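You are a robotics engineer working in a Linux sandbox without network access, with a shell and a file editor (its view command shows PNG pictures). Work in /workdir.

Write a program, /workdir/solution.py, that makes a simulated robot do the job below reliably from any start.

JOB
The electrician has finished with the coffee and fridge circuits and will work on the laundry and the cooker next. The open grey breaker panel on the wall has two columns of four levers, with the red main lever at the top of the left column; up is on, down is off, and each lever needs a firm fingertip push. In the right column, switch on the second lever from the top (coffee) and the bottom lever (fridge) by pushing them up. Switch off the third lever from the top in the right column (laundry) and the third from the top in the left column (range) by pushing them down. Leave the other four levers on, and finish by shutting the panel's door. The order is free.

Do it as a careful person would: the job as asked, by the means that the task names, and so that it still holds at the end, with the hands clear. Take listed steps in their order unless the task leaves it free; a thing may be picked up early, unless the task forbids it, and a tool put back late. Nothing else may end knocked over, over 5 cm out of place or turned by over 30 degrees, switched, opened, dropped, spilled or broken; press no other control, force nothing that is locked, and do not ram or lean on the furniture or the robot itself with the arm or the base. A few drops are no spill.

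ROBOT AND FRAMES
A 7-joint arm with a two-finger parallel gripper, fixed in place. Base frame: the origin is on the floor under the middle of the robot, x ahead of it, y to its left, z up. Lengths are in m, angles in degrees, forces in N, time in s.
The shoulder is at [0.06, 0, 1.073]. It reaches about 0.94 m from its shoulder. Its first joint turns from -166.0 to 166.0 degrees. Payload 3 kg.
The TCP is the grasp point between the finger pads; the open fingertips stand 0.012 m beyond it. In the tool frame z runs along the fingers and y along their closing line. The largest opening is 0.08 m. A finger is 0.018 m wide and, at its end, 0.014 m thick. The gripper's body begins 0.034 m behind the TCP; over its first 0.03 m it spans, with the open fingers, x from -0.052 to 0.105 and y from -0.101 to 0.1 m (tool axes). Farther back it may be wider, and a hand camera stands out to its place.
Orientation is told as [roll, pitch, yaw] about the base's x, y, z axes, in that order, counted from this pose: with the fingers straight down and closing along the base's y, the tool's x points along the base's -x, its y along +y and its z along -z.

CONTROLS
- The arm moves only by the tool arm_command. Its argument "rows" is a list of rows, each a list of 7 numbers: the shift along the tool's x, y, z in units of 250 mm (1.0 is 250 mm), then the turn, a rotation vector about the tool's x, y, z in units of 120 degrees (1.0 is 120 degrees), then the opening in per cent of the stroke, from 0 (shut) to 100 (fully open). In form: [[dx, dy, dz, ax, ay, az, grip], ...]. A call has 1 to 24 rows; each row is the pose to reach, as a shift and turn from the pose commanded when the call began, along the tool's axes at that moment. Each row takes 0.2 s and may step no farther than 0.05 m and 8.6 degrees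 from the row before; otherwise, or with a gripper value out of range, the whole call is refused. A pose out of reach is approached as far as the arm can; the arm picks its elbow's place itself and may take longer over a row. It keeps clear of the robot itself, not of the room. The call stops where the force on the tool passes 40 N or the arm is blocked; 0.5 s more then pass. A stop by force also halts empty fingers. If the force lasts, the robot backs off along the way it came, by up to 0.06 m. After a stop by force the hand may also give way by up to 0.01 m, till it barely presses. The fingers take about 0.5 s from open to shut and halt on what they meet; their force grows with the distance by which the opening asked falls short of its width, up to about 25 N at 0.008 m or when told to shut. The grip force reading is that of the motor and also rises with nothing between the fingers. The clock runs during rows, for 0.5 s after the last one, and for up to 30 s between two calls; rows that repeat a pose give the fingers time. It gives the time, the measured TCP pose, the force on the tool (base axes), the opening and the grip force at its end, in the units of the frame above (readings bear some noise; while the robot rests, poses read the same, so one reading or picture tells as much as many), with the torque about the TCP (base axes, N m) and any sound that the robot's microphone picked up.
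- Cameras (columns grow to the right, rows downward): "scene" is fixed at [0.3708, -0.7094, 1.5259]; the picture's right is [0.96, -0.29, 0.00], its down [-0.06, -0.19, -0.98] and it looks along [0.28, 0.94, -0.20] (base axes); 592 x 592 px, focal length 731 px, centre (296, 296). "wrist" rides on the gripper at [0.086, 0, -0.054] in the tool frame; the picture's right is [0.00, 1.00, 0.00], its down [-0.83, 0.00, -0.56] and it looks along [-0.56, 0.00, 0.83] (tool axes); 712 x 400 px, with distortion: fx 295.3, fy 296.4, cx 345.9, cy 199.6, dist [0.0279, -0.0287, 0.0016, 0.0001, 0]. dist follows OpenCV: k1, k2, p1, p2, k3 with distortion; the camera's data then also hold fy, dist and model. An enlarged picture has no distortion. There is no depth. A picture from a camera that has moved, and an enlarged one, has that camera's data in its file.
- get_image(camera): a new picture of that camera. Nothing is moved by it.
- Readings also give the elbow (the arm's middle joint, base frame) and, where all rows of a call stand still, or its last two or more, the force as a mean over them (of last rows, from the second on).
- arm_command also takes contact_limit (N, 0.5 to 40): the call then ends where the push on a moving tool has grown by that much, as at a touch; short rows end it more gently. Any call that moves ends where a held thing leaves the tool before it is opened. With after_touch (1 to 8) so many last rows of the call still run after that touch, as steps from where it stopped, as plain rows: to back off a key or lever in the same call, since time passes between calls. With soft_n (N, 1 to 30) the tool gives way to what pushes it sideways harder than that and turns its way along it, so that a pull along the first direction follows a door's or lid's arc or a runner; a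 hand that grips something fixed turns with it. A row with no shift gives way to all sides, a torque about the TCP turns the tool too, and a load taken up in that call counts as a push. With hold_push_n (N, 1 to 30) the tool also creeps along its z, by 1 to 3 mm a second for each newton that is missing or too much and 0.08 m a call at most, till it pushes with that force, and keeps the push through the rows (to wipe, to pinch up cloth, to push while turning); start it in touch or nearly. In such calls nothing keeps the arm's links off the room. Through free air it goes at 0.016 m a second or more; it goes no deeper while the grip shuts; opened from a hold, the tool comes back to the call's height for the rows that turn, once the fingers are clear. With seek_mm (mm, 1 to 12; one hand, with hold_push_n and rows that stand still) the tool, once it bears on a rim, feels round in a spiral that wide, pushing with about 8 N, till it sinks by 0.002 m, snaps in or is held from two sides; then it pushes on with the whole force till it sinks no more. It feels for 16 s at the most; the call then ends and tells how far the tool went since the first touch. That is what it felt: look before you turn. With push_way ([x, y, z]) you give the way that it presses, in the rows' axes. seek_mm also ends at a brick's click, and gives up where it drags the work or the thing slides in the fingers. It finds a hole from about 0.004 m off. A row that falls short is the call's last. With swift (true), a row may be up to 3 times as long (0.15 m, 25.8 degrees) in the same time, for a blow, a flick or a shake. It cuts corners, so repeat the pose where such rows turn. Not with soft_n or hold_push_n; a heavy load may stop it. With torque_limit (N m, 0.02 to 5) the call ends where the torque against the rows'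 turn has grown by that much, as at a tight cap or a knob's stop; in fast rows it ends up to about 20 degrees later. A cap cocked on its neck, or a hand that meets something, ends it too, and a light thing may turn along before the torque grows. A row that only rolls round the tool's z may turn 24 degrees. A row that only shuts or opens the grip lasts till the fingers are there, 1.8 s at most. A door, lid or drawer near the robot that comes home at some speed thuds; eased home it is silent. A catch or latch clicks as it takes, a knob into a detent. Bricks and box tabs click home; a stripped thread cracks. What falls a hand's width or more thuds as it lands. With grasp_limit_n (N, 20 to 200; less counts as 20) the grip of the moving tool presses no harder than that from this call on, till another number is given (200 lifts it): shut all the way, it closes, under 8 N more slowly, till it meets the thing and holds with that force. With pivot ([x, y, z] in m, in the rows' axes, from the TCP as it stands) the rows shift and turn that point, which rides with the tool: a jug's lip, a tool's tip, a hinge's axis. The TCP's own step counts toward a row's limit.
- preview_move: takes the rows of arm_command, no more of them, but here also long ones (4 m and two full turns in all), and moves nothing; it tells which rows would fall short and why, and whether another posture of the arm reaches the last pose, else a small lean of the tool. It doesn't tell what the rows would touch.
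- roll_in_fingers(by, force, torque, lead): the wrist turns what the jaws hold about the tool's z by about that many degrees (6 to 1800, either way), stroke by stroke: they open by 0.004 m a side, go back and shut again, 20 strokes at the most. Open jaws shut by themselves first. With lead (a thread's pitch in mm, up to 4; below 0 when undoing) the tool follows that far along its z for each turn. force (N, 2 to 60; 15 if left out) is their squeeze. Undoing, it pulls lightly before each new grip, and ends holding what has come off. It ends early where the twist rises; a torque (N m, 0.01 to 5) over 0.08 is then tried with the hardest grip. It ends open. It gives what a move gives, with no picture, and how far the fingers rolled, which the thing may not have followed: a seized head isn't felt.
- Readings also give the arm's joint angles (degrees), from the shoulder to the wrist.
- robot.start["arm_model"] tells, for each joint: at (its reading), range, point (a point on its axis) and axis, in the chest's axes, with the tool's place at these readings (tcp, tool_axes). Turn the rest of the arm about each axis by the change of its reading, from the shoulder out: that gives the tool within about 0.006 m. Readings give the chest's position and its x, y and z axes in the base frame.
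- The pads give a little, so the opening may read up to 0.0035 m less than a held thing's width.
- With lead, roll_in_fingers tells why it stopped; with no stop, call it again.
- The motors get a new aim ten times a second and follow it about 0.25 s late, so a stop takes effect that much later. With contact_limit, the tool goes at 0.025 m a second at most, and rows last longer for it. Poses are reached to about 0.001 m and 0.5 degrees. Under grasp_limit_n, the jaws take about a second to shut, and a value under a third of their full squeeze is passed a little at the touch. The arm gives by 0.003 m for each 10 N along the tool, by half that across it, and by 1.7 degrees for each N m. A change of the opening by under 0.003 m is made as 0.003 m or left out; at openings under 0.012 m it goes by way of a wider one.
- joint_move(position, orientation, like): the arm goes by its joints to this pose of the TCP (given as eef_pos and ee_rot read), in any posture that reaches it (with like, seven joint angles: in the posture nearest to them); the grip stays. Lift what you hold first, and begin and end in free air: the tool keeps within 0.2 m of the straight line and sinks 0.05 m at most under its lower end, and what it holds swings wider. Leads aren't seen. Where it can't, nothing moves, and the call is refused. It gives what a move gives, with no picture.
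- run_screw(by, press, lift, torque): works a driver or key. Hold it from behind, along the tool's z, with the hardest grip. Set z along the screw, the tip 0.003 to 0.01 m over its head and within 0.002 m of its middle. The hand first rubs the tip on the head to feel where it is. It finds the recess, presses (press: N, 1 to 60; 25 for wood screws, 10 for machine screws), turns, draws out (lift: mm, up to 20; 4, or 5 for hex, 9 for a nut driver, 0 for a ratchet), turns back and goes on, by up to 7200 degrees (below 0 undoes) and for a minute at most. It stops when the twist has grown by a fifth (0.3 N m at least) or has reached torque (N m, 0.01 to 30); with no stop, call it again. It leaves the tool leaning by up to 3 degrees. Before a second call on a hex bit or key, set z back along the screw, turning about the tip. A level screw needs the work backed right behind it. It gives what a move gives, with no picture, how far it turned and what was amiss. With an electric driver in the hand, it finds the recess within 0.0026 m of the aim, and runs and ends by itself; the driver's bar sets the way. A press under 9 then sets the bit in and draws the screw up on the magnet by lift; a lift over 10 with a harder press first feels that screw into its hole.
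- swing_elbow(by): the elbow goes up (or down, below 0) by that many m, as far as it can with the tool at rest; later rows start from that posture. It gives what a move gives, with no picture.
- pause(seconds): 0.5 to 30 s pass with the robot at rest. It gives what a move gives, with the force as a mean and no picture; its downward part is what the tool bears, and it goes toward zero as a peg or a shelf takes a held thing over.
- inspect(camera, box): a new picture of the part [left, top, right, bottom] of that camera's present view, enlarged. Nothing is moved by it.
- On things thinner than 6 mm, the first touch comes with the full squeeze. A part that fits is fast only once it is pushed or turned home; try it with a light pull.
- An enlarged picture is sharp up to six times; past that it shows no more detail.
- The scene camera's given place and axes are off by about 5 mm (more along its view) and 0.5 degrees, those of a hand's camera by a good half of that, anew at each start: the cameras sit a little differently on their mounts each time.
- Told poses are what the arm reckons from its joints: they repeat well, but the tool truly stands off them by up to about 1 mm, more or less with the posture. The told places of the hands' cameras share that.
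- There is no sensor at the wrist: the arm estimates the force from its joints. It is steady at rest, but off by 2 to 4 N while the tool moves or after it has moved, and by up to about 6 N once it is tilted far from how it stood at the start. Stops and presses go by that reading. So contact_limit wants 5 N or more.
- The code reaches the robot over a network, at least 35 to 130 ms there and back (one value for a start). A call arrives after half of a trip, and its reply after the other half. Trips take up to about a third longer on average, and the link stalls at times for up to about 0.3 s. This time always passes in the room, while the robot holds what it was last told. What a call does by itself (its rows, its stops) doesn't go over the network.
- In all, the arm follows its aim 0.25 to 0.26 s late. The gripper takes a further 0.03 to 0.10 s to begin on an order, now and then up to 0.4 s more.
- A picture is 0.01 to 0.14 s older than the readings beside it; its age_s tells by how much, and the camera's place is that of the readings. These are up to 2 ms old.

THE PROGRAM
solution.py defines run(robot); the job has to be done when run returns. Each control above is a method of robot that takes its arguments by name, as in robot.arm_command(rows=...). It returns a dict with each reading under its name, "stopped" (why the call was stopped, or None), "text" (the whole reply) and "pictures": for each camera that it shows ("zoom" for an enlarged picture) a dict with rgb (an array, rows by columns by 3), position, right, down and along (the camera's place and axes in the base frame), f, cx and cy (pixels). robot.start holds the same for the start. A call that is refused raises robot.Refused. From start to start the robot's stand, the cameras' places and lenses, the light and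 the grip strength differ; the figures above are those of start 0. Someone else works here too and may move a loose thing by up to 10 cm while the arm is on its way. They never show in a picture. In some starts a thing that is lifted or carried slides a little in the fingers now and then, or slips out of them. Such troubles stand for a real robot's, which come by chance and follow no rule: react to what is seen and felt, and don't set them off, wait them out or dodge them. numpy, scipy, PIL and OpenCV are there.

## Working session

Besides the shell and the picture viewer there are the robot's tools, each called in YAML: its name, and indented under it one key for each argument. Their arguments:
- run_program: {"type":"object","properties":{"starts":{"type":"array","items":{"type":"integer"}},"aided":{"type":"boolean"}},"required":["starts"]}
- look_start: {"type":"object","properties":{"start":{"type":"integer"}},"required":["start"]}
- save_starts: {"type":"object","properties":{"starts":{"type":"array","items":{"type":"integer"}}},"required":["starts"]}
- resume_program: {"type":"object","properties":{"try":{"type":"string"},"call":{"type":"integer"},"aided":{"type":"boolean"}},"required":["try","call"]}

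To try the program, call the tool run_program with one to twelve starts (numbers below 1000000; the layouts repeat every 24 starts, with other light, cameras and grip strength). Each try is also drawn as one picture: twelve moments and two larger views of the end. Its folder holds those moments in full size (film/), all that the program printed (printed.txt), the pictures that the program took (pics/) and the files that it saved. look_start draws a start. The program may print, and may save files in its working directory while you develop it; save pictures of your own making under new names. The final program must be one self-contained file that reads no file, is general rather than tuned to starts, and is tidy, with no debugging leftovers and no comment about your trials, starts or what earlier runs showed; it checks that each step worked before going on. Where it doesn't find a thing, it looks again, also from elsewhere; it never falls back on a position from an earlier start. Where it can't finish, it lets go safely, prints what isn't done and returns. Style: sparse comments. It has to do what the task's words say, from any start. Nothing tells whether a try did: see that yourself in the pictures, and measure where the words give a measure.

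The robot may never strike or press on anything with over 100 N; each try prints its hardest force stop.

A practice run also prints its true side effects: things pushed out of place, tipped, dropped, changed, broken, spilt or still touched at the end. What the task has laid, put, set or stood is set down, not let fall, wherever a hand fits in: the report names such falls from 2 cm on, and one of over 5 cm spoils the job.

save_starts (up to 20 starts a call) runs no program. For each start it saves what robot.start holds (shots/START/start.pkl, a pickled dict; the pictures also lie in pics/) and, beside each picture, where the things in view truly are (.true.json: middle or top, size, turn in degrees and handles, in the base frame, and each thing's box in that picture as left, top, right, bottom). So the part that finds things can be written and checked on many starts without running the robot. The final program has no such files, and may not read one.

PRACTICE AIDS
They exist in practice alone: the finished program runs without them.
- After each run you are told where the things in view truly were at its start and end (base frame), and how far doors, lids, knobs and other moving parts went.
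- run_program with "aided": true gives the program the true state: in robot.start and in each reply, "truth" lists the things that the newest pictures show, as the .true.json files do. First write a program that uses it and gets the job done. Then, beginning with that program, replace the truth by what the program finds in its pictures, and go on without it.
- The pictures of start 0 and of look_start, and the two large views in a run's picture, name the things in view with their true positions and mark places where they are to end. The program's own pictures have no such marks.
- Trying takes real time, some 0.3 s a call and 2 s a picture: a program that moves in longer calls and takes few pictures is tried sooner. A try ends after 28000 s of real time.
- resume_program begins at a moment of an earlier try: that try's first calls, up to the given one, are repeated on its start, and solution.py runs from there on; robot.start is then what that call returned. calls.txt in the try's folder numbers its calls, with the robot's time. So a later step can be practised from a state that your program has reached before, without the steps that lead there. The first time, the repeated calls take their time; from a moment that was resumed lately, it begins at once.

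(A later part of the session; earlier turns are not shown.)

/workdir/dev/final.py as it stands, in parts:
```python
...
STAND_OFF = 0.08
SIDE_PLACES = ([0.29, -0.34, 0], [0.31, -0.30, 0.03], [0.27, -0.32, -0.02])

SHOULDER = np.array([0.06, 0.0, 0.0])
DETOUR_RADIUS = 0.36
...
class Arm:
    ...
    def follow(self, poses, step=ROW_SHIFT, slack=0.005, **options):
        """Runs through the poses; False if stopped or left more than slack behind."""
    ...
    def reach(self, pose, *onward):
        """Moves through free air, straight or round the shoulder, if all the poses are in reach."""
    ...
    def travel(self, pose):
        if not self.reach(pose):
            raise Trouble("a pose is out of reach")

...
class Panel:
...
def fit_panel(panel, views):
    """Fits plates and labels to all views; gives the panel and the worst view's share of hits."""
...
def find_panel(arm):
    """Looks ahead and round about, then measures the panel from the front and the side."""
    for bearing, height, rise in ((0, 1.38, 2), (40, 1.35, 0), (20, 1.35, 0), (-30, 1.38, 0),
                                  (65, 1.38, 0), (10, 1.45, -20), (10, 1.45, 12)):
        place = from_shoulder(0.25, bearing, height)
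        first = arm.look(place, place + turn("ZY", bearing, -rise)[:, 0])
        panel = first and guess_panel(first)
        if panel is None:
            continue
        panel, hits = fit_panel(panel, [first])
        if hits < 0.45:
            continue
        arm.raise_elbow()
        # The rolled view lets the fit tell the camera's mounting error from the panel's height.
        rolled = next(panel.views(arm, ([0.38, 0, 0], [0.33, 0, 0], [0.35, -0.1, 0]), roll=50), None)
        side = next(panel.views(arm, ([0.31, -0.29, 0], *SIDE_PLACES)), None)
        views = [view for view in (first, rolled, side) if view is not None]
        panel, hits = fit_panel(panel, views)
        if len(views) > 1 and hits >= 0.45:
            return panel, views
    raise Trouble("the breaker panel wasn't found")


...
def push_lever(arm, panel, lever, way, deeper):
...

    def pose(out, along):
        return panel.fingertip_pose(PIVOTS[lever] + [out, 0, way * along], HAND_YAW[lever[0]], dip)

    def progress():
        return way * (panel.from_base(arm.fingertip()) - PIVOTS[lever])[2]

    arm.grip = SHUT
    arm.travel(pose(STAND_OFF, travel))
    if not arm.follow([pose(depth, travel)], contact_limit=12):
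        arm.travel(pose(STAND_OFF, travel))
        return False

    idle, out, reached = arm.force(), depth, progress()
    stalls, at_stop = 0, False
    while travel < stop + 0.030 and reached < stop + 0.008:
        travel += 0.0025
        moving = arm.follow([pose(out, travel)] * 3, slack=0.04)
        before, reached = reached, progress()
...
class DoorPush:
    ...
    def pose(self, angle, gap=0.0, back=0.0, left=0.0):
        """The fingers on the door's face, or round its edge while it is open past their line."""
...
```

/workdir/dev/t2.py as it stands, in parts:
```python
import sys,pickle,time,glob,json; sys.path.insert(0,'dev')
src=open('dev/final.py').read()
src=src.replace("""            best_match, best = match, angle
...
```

```bash
cd /workdir && grep -v preview runs/019_start3/trace.txt | cut -c1-200 | sed -n 1,62p; echo; grep -v preview runs/019_start6/trace.txt | cut -c1-200 | sed -n 1,45p
```

```text
arm_command 5.2 [0.4011, 0.0017, 1.424] [0.5, 3.9, 3.6] [-1.6, -61.4, 0.9, 138.8, 2.2, 45.0, -1.3] [-0.178, 0.0082, 1.297] []
swing_elbow 6.5 [0.4011, 0.0016, 1.424] [0.6, 3.8, 3.6] [-1.6, -61.4, 0.9, 138.8, 2.2, 45.0, -1.3] [-0.178, 0.0082, 1.297] ['out of reach, approached as far as the arm can: row 1']
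arm_command 11.1 [0.4953, 0.0279, 1.3563] [-2.6, 3.9, 3.1] [-8.6, -47.8, 12.9, 142.2, -46.2, 30.2, 6.8] [-0.1149, 0.0451, 1.3449] []
arm_command 16.9 [0.536, -0.2012, 1.3705] [1.9, 2.8, 0.9] [47.2, -49.3, -54.4, 112.1, -2.8, 57.6, -52.0] [-0.0319, -0.199, 1.3149] []
arm_command 18.6 [0.5408, -0.2301, 1.3718] [3.5, 3.0, 2.8] [54.0, -49.8, -61.1, 103.5, 0.3, 66.1, -54.9] [-0.0082, -0.2171, 1.307] []
arm_command 24.5 [0.6891, -0.0753, 1.3489] [0.8, 4.0, 2.3] [18.0, -12.5, -24.1, 117.1, -17.3, 13.6, 13.5] [0.0751, -0.0301, 1.398] []
arm_command 27.6 [0.7524, -0.0739, 1.349] [0.3, 4.1, 2.3] [21.0, -0.4, -27.2, 105.1, -4.4, 14.2, 5.0] [0.1401, -0.01, 1.3901] []
arm_command 28.9 [0.7525, -0.0741, 1.3518] [0.8, 4.3, 1.7] [20.9, -0.5, -27.2, 104.7, -4.3, 14.6, 4.8] [0.139, -0.0101, 1.39] []
arm_command 30.1 [0.7523, -0.0741, 1.3543] [-0.3, 5.0, 1.1] [20.9, -0.5, -27.1, 104.4, -4.3, 15.0, 4.8] [0.139, -0.0101, 1.39] []
arm_command 31.3 [0.7524, -0.0742, 1.3564] [-0.1, 5.0, 0.8] [20.9, -0.5, -27.1, 104.1, -4.3, 15.3, 4.8] [0.139, -0.0101, 1.39] []
arm_command 32.5 [0.7523, -0.0741, 1.3589] [-0.3, 5.5, 2.3] [20.9, -0.5, -27.1, 103.7, -4.2, 15.6, 4.7] [0.139, -0.0101, 1.39] []
arm_command 33.8 [0.7526, -0.0743, 1.36] [-2.3, 5.5, -3.6] [20.9, -0.5, -27.1, 103.5, -4.2, 15.9, 4.6] [0.139, -0.0101, 1.39] []
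arm_command 35.1 [0.7526, -0.0743, 1.3601] [-2.3, 6.4, -12.8] [20.9, -0.5, -27.1, 103.3, -4.3, 16.4, 4.5] [0.139, -0.0101, 1.39] []
arm_command 36.3 [0.7525, -0.0743, 1.3602] [-4.8, 6.7, -18.9] [20.9, -0.5, -27.0, 103.2, -4.3, 16.9, 4.5] [0.139, -0.0101, 1.39] []
arm_command 37.6 [0.7512, -0.0742, 1.3626] [-4.3, 6.8, -18.4] [20.8, -0.8, -27.0, 103.1, -4.6, 17.1, 4.7] [0.1382, -0.0098, 1.39] []
arm_command 38.8 [0.749, -0.0742, 1.3671] [-6.7, 6.7, -16.9] [20.8, -1.1, -26.9, 102.9, -4.9, 17.4, 4.9] [0.1359, -0.0112, 1.3898] []
arm_command 40.0 [0.7486, -0.0744, 1.3699] [-2.9, 7.1, -14.5] [20.8, -1.3, -26.9, 102.7, -5.1, 17.7, 4.9] [0.1349, -0.0111, 1.3911] []
arm_command 41.3 [0.7482, -0.0743, 1.3733] [-3.5, 6.4, -14.7] [20.8, -1.4, -26.9, 102.3, -5.1, 18.1, 4.9] [0.1349, -0.0111, 1.3911] []
arm_command 42.5 [0.748, -0.0742, 1.3757] [-2.5, 6.0, -13.3] [20.8, -1.4, -26.8, 102.0, -5.0, 18.5, 4.8] [0.1349, -0.0111, 1.3911] []
arm_command 43.7 [0.7481, -0.0744, 1.3781] [0.7, 5.6, -13.9] [20.8, -1.4, -26.8, 101.6, -4.9, 18.9, 4.8] [0.1349, -0.0111, 1.3911] []
arm_command 44.9 [0.7486, -0.0744, 1.3809] [1.9, 5.6, -14.4] [20.8, -1.3, -26.8, 101.1, -4.8, 19.3, 4.7] [0.1349, -0.0111, 1.3911] []
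arm_command 46.2 [0.7491, -0.0742, 1.3831] [1.0, 6.4, -15.8] [20.8, -1.2, -26.8, 100.7, -4.6, 19.6, 4.6] [0.1359, -0.011, 1.39] []
arm_command 47.4 [0.7492, -0.0742, 1.3838] [-1.3, 6.4, -18.9] [20.8, -1.1, -26.8, 100.4, -4.5, 20.0, 4.5] [0.1359, -0.011, 1.39] []
arm_command 48.6 [0.7492, -0.0742, 1.3839] [-1.3, 6.4, -23.8] [20.8, -1.1, -26.8, 100.3, -4.5, 20.3, 4.4] [0.1359, -0.011, 1.39] []
arm_command 49.8 [0.7492, -0.0742, 1.3839] [-3.8, 6.5, -29.2] [20.7, -1.1, -26.7, 100.1, -4.5, 20.8, 4.4] [0.1359, -0.011, 1.39] []
arm_command 52.0 [0.7475, -0.0746, 1.3778] [2.0, 5.4, 1.3] [20.6, -1.5, -26.6, 101.9, -4.8, 18.6, 4.8] [0.134, -0.012, 1.3908] []
arm_command 55.1 [0.6895, -0.0757, 1.379] [0.1, 4.4, 1.7] [18.1, -12.5, -23.5, 112.8, -14.9, 18.1, 11.2] [0.0752, -0.03, 1.398] []
arm_command 60.8 [0.6899, -0.0751, 1.1498] [0.0, 5.1, 1.6] [-60.9, 4.3, 46.6, 113.2, -125.8, -5.6, 119.9] [0.151, -0.041, 1.3838] []
arm_command 61.6 [0.69, -0.0752, 1.1498] [-0.1, 5.2, 1.5] [-60.7, 4.3, 46.4, 113.2, -125.7, -5.7, 119.8] [0.151, -0.041, 1.3838] []
arm_command 64.8 [0.7522, -0.0747, 1.1487] [0.8, 5.0, 1.7] [-54.9, 15.6, 44.1, 108.2, -99.4, 1.4, 88.0] [0.1889, -0.083, 1.362] []
arm_command 66.0 [0.7522, -0.0749, 1.1515] [0.7, 4.5, 2.8] [-54.9, 15.2, 44.1, 108.4, -98.0, 1.3, 86.8] [0.1879, -0.082, 1.362] []
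arm_command 67.2 [0.7523, -0.0747, 1.1542] [0.5, 5.0, 2.6] [-55.0, 15.0, 44.0, 108.5, -96.5, 1.1, 85.4] [0.187, -0.0812, 1.3629] []
arm_command 68.4 [0.7527, -0.0747, 1.1568] [1.2, 4.5, 1.4] [-55.0, 14.8, 44.0, 108.7, -95.0, 1.0, 84.0] [0.1859, -0.0799, 1.3631] []
arm_command 69.7 [0.7528, -0.0748, 1.1592] [1.3, 4.7, 1.5] [-55.1, 14.5, 44.1, 108.8, -93.5, 0.9, 82.6] [0.1851, -0.0791, 1.3642] []
arm_command 70.9 [0.7531, -0.075, 1.1602] [-0.5, 5.5, -5.9] [-55.2, 14.4, 44.1, 108.9, -92.4, 0.9, 81.6] [0.1851, -0.0791, 1.3642] []
arm_command 72.1 [0.7531, -0.075, 1.1603] [-1.1, 6.8, -17.0] [-55.2, 14.3, 44.1, 109.1, -91.7, 0.9, 80.9] [0.1839, -0.078, 1.365] []
arm_command 73.4 [0.7521, -0.0749, 1.1614] [-4.4, 7.1, -21.8] [-55.4, 14.0, 44.2, 109.5, -90.3, 0.7, 79.6] [0.183, -0.0769, 1.365] []
arm_command 74.6 [0.7502, -0.0749, 1.1658] [-7.6, 6.8, -19.3] [-55.7, 13.3, 44.3, 109.9, -89.0, 0.4, 78.6] [0.1811, -0.0749, 1.367] []
arm_command 75.8 [0.7494, -0.0749, 1.1681] [-6.8, 6.4, -16.8] [-56.0, 12.9, 44.5, 110.2, -87.8, 0.2, 77.6] [0.179, -0.0741, 1.3679] []
arm_command 77.0 [0.7487, -0.0749, 1.1715] [-4.2, 6.4, -16.3] [-56.4, 12.4, 44.8, 110.6, -85.8, 0.0, 75.8] [0.178, -0.072, 1.3692] []
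arm_command 78.3 [0.7484, -0.0751, 1.1737] [-0.3, 6.3, -15.0] [-56.7, 12.1, 45.1, 110.8, -84.3, -0.1, 74.5] [0.1759, -0.0711, 1.37] []
arm_command 79.5 [0.7484, -0.075, 1.176] [0.0, 5.9, -15.5] [-57.1, 11.8, 45.4, 111.1, -82.6, -0.1, 72.8] [0.1749, -0.0699, 1.3701] []
arm_command 80.7 [0.7488, -0.075, 1.179] [0.8, 6.1, -15.0] [-57.5, 11.6, 45.9, 111.3, -80.7, -0.1, 71.1] [0.1741, -0.0687, 1.371] []
arm_command 82.0 [0.7491, -0.075, 1.1809] [1.1, 6.4, -15.6] [-57.9, 11.5, 46.3, 111.5, -79.3, 0.0, 69.7] [0.1741, -0.0687, 1.371] []
arm_command 83.2 [0.7497, -0.0748, 1.1835] [1.7, 6.8, -16.4] [-58.3, 11.4, 46.8, 111.6, -77.6, 0.1, 68.0] [0.173, -0.069, 1.372] []
arm_command 84.4 [0.7496, -0.0748, 1.1839] [1.2, 5.3, -25.8] [-58.6, 11.2, 47.2, 111.9, -76.3, 0.2, 66.9] [0.1719, -0.0679, 1.372] []
arm_command 85.6 [0.7495, -0.0748, 1.184] [0.7, 4.3, -32.8] [-59.0, 11.2, 47.6, 112.1, -75.2, 0.3, 65.8] [0.1719, -0.0679, 1.372] []
arm_command 87.2 [0.748, -0.0745, 1.1801] [1.4, 4.7, 2.4] [-56.9, 11.4, 45.2, 111.3, -80.9, -0.4, 71.6] [0.1739, -0.0679, 1.371] []
arm_command 89.6 [0.6893, -0.0753, 1.1792] [1.7, 5.2, 3.1] [-59.4, -0.5, 41.7, 120.1, -88.1, -9.2, 83.4] [0.1368, -0.0229, 1.3902] []
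arm_command 93.8 [0.6879, -0.0751, 1.3199] [-0.3, 4.4, 1.8] [-1.0, -9.1, -12.4, 122.3, -44.4, -6.9, 40.8] [0.0891, -0.0179, 1.3979] []
arm_command 96.9 [0.7501, -0.074, 1.3203] [1.1, 4.8, 1.5] [6.2, 1.0, -16.2, 112.7, -24.6, -6.0, 24.2] [0.147, -0.0139, 1.3882] []
arm_command 98.1 [0.7503, -0.0748, 1.3181] [1.3, 4.2, 2.5] [6.3, 1.1, -16.5, 112.8, -25.4, -6.3, 25.0] [0.147, -0.0141, 1.387] []
arm_command 99.3 [0.7502, -0.0747, 1.3156] [1.7, 4.0, 2.4] [6.5, 1.3, -17.0, 112.9, -26.8, -6.6, 26.3] [0.1481, -0.0139, 1.387] []
arm_command 100.6 [0.75, -0.0747, 1.3128] [0.9, 3.6, 2.0] [6.8, 1.4, -17.6, 113.0, -28.5, -6.9, 27.9] [0.149, -0.0149, 1.387] []
arm_command 101.8 [0.75, -0.0747, 1.3108] [1.5, 3.6, 4.1] [7.4, 1.5, -18.6, 113.0, -30.8, -7.2, 30.1] [0.149, -0.0149, 1.387] []
arm_command 103.0 [0.7498, -0.0746, 1.3107] [2.4, 4.5, 8.1] [8.8, 1.8, -20.7, 112.5, -35.3, -7.8, 34.3] [0.1499, -0.0162, 1.386] []
arm_command 104.2 [0.7498, -0.0746, 1.3107] [0.3, 3.7, 10.9] [9.5, 1.9, -21.7, 112.2, -37.3, -7.9, 36.2] [0.1509, -0.0159, 1.3861] []
arm_command 105.5 [0.7496, -0.0746, 1.3104] [5.0, 4.4, 16.2] [11.5, 2.1, -24.5, 111.6, -41.8, -8.4, 40.7] [0.1519, -0.016, 1.3859] []
arm_command 106.7 [0.7489, -0.0744, 1.3096] [2.8, 4.4, 18.0] [13.1, 2.3, -26.6, 111.2, -45.1, -8.6, 44.0] [0.153, -0.016, 1.3859] []
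arm_command 107.9 [0.7484, -0.0746, 1.308] [0.1, 3.7, 19.2] [14.7, 2.4, -28.6, 110.9, -48.3, -8.8, 47.2] [0.1531, -0.0172, 1.3859] []
arm_command 109.2 [0.7475, -0.0749, 1.3064] [-1.1, 4.0, 20.6] [16.1, 2.5, -30.5, 110.6, -50.9, -9.1, 49.8] [0.1531, -0.0172, 1.3859] []
arm_command 110.4 [0.7465, -0.0745, 1.304] [-3.0, 5.3, 20.6] [17.7, 2.6, -32.5, 110.5, -53.6, -9.4, 52.6] [0.154, -0.0168, 1.3849] []

arm_command 5.6 [0.3904, 0.0169, 1.4273] [-0.3, 2.4, 6.0] [22.0, -61.7, -7.6, 134.6, -22.6, 55.6, 18.8] [-0.1581, -0.1, 1.2949] []
arm_command 7.0 [0.4008, -0.0, 1.424] [2.0, 2.5, 7.4] [21.1, -63.0, -10.1, 138.1, -25.0, 48.3, 18.3] [-0.1631, -0.1021, 1.2892] []
swing_elbow 8.7 [0.401, -0.0, 1.424] [1.2, 1.5, 7.5] [10.5, -61.9, -5.3, 138.8, -12.6, 45.5, 9.3] [-0.1751, -0.051, 1.294] ['out of reach, approached as far as the arm can: row 1']
arm_command 13.3 [0.4963, 0.0323, 1.3583] [-0.4, 2.0, 8.5] [-7.9, -47.2, 13.3, 141.2, -46.5, 32.0, 7.7] [-0.113, 0.043, 1.3471] []
arm_command 19.1 [0.5344, -0.1968, 1.3718] [2.1, 1.9, 5.1] [46.6, -49.5, -53.5, 112.9, -3.2, 56.9, -51.0] [-0.0349, -0.1969, 1.3149] []
arm_command 20.7 [0.5395, -0.2255, 1.3733] [2.8, 2.1, 6.0] [53.4, -50.0, -60.3, 104.4, 0.2, 65.3, -53.9] [-0.0112, -0.2161, 1.307] []
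arm_command 26.6 [0.6906, -0.0729, 1.3497] [2.3, 2.5, 6.7] [17.4, -12.2, -23.4, 116.6, -18.9, 13.9, 15.1] [0.0771, -0.029, 1.3979] []
arm_command 29.8 [0.7536, -0.0726, 1.3496] [0.7, 0.7, 7.0] [20.1, -0.2, -26.3, 104.7, -6.4, 14.5, 6.7] [0.141, -0.009, 1.389] []
arm_command 31.1 [0.7536, -0.0728, 1.352] [1.2, 2.3, 6.8] [20.1, -0.3, -26.3, 104.4, -6.3, 14.8, 6.5] [0.141, -0.009, 1.389] []
arm_command 32.3 [0.7537, -0.0729, 1.3545] [1.5, 2.1, 6.9] [20.0, -0.3, -26.3, 104.0, -6.2, 15.1, 6.5] [0.141, -0.009, 1.389] []
arm_command 33.5 [0.7538, -0.0729, 1.3576] [1.6, 1.6, 6.5] [20.0, -0.3, -26.2, 103.6, -6.1, 15.6, 6.3] [0.141, -0.009, 1.389] []
arm_command 34.8 [0.7537, -0.0726, 1.3594] [1.8, 2.8, 6.4] [20.0, -0.3, -26.2, 103.3, -6.0, 15.8, 6.3] [0.141, -0.009, 1.389] []
arm_command 36.1 [0.7541, -0.073, 1.3606] [0.0, 2.3, -1.3] [20.0, -0.3, -26.2, 103.1, -6.0, 16.1, 6.2] [0.141, -0.009, 1.389] []
arm_command 37.4 [0.7541, -0.073, 1.3606] [-2.6, 2.6, -6.2] [20.0, -0.2, -26.2, 103.0, -6.0, 16.4, 6.1] [0.141, -0.009, 1.389] []
arm_command 38.7 [0.7541, -0.073, 1.3607] [-1.1, 2.1, -9.8] [20.0, -0.3, -26.2, 102.9, -6.0, 16.6, 6.2] [0.141, -0.009, 1.389] []
arm_command 39.9 [0.7523, -0.0729, 1.3634] [-8.4, 2.7, -12.1] [20.0, -0.5, -26.1, 102.8, -6.2, 17.0, 6.3] [0.139, -0.0101, 1.39] []
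arm_command 41.2 [0.7503, -0.0731, 1.3677] [-7.2, 2.4, -9.0] [20.0, -0.9, -26.1, 102.5, -5.8, 17.6, 6.1] [0.137, -0.0101, 1.3899] []
arm_command 42.5 [0.7499, -0.0729, 1.3706] [-3.9, 1.4, -6.6] [20.0, -1.0, -26.0, 102.3, -5.9, 17.9, 6.1] [0.137, -0.011, 1.3902] []
arm_command 43.7 [0.7495, -0.0729, 1.3732] [-2.8, 0.8, -5.0] [20.0, -1.1, -26.0, 102.0, -5.9, 18.3, 6.1] [0.1359, -0.0111, 1.3901] []
arm_command 45.0 [0.7495, -0.073, 1.3766] [-2.2, 1.2, -5.4] [20.0, -1.1, -25.9, 101.5, -5.8, 18.8, 6.0] [0.1359, -0.0111, 1.3901] []
arm_command 46.3 [0.7495, -0.0732, 1.3787] [-2.2, 2.2, -4.8] [20.0, -1.1, -25.9, 101.2, -5.7, 19.0, 5.9] [0.1359, -0.0111, 1.3901] []
arm_command 47.5 [0.7499, -0.0729, 1.3814] [1.3, 1.5, -5.7] [20.0, -1.0, -25.9, 100.7, -5.7, 19.4, 5.9] [0.137, -0.011, 1.3901] []
arm_command 48.8 [0.7504, -0.0729, 1.3837] [2.3, 3.7, -5.8] [19.9, -0.9, -25.9, 100.3, -5.4, 19.8, 5.6] [0.137, -0.0099, 1.3899] []
arm_command 50.0 [0.7504, -0.0729, 1.3842] [-0.6, 2.2, -9.8] [19.9, -0.9, -25.9, 100.1, -5.5, 20.1, 5.7] [0.137, -0.0099, 1.3899] []
arm_command 51.3 [0.7503, -0.073, 1.3843] [-3.4, 2.2, -15.5] [19.9, -0.9, -25.9, 99.9, -5.4, 20.5, 5.6] [0.137, -0.0099, 1.3899] []
arm_command 52.8 [0.7489, -0.0734, 1.3796] [1.1, 0.0, 7.7] [19.8, -1.2, -25.8, 101.3, -5.7, 18.9, 5.9] [0.136, -0.0112, 1.3901] []
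arm_command 55.1 [0.6906, -0.0731, 1.3793] [1.2, 0.5, 7.9] [17.4, -12.3, -22.7, 112.5, -15.8, 18.3, 12.5] [0.0761, -0.0281, 1.398] []
arm_command 61.9 [0.6908, -0.0731, 1.1497] [1.2, -0.3, 7.2] [-28.1, 0.2, 24.3, 134.9, 12.6, -16.4, -10.1] [0.1429, -0.0059, 1.3891] []
arm_command 62.8 [0.6908, -0.0731, 1.1499] [1.1, -0.2, 7.3] [-28.1, 0.2, 24.3, 134.9, 12.6, -16.4, -10.1] [0.1429, -0.0059, 1.3891] []
arm_command 65.9 [0.7543, -0.0736, 1.1495] [1.2, 1.5, 7.0] [-5.9, 10.6, 6.9, 119.3, 38.0, -13.3, -34.0] [0.199, -0.0042, 1.3691] []
arm_command 67.2 [0.7542, -0.0736, 1.1524] [0.8, 1.6, 6.5] [-4.5, 10.3, 5.5, 119.1, 38.6, -12.9, -34.4] [0.1979, -0.0031, 1.3691] []
arm_command 68.5 [0.7541, -0.0735, 1.1545] [1.2, 2.2, 7.2] [-2.9, 10.1, 3.8, 118.9, 39.2, -12.5, -34.8] [0.197, -0.0008, 1.3701] []
arm_command 69.7 [0.7542, -0.0733, 1.1573] [1.1, 1.2, 6.5] [-0.9, 9.9, 1.7, 118.7, 39.9, -12.0, -35.2] [0.1961, 0.0001, 1.37] []
arm_command 71.0 [0.7542, -0.0732, 1.1593] [1.2, 1.1, 6.1] [0.6, 9.8, 0.2, 118.5, 40.3, -11.7, -35.4] [0.1949, 0.002, 1.37] []
arm_command 72.2 [0.7543, -0.0735, 1.1599] [-1.0, 0.3, -3.2] [2.6, 9.7, -1.9, 118.4, 40.6, -11.2, -35.5] [0.194, 0.0032, 1.3711] []
arm_command 73.5 [0.7542, -0.0735, 1.16] [-0.5, -0.4, -9.7] [3.6, 9.6, -2.9, 118.4, 40.8, -11.1, -35.6] [0.1941, 0.004, 1.3711] []
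arm_command 74.7 [0.7542, -0.0735, 1.16] [-1.6, -1.6, -15.1] [6.0, 9.6, -5.5, 118.3, 41.0, -10.5, -35.5] [0.1939, 0.0061, 1.371] []
arm_command 76.0 [0.753, -0.0733, 1.1623] [-4.4, -1.3, -16.8] [7.6, 9.3, -7.2, 118.4, 41.1, -10.2, -35.4] [0.1922, 0.0071, 1.3721] []
arm_command 77.2 [0.7512, -0.0735, 1.1671] [-6.0, -1.0, -13.5] [10.2, 8.7, -9.9, 118.7, 41.0, -9.9, -35.2] [0.1889, 0.0089, 1.3731] []
arm_command 78.5 [0.7501, -0.0736, 1.1704] [-6.6, 0.3, -10.7] [11.9, 8.4, -11.7, 118.8, 40.8, -9.6, -34.9] [0.187, 0.009, 1.374] []
arm_command 79.7 [0.7499, -0.0732, 1.1737] [-4.8, -0.3, -10.0] [14.3, 8.1, -14.3, 118.8, 40.5, -9.2, -34.4] [0.1851, 0.0109, 1.3741] []
arm_command 81.0 [0.7498, -0.0732, 1.1767] [0.0, -0.8, -9.1] [17.1, 8.0, -17.4, 118.8, 39.8, -8.7, -33.6] [0.184, 0.0121, 1.3749] []
arm_command 82.2 [0.75, -0.0733, 1.1791] [-0.3, -1.6, -9.9] [19.6, 7.9, -20.1, 118.7, 39.1, -8.3, -32.7] [0.1829, 0.013, 1.375] []
arm_command 83.5 [0.7504, -0.0735, 1.1811] [0.4, -1.7, -10.2] [21.5, 7.8, -22.2, 118.7, 38.5, -8.0, -32.0] [0.182, 0.0139, 1.376] []
arm_command 84.8 [0.7507, -0.0734, 1.1832] [0.3, -1.7, -10.2] [23.3, 7.8, -24.2, 118.6, 37.8, -7.6, -31.3] [0.1811, 0.015, 1.3759] []
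```

```bash
cd /workdir && python - <<'EOF'
s = open('dev/final.py').read()
old = '''        panel, hits = fit_panel(panel, [first])
        if hits < 0.45:
            continue
'''
new = '''        for _ in range(2):
            panel, hits = fit_panel(panel, [first])
        if hits < GOOD_FIT:
            continue
'''
assert old in s
s = s.replace(old, new)
s = s.replace("hits >= 0.45", "hits >= GOOD_FIT").replace("hits < 0.45", "hits < GOOD_FIT")
s = s.replace('''SIDE_PLACES = ([0.29, -0.34, 0], [0.31, -0.30, 0.03], [0.27, -0.32, -0.02])
''', '''SIDE_PLACES = ([0.29, -0.34, 0], [0.31, -0.30, 0.03], [0.27, -0.32, -0.02])
GOOD_FIT = 0.45
''')
old = '''    arm.travel(pose(STAND_OFF, travel))
    if not arm.follow([pose(depth, travel)], contact_limit=12):
'''
new = '''    if not arm.reach(pose(STAND_OFF, travel)):
        return False
    if not arm.follow([pose(depth, travel)], contact_limit=12):
'''
assert old in s
s = s.replace(old, new)
open('dev/final.py','w').write(s)
EOF
grep -n "GOOD_FIT\|0.45" dev/final.py; cat dev/final.py dev/debug_tail.py > solution.py; python -c "import solution"
```

```text
34:GOOD_FIT = 0.45
352:        if hits < GOOD_FIT:
360:        if len(views) > 1 and hits >= GOOD_FIT:
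394:        if hits < GOOD_FIT:
480:    best_score, best = 0.45, None
494:    for view in panel.views(arm, (SIDE_PLACES[0], [0.41, -0.36, 0.015], [0.45, -0.05, 0.04])):
```

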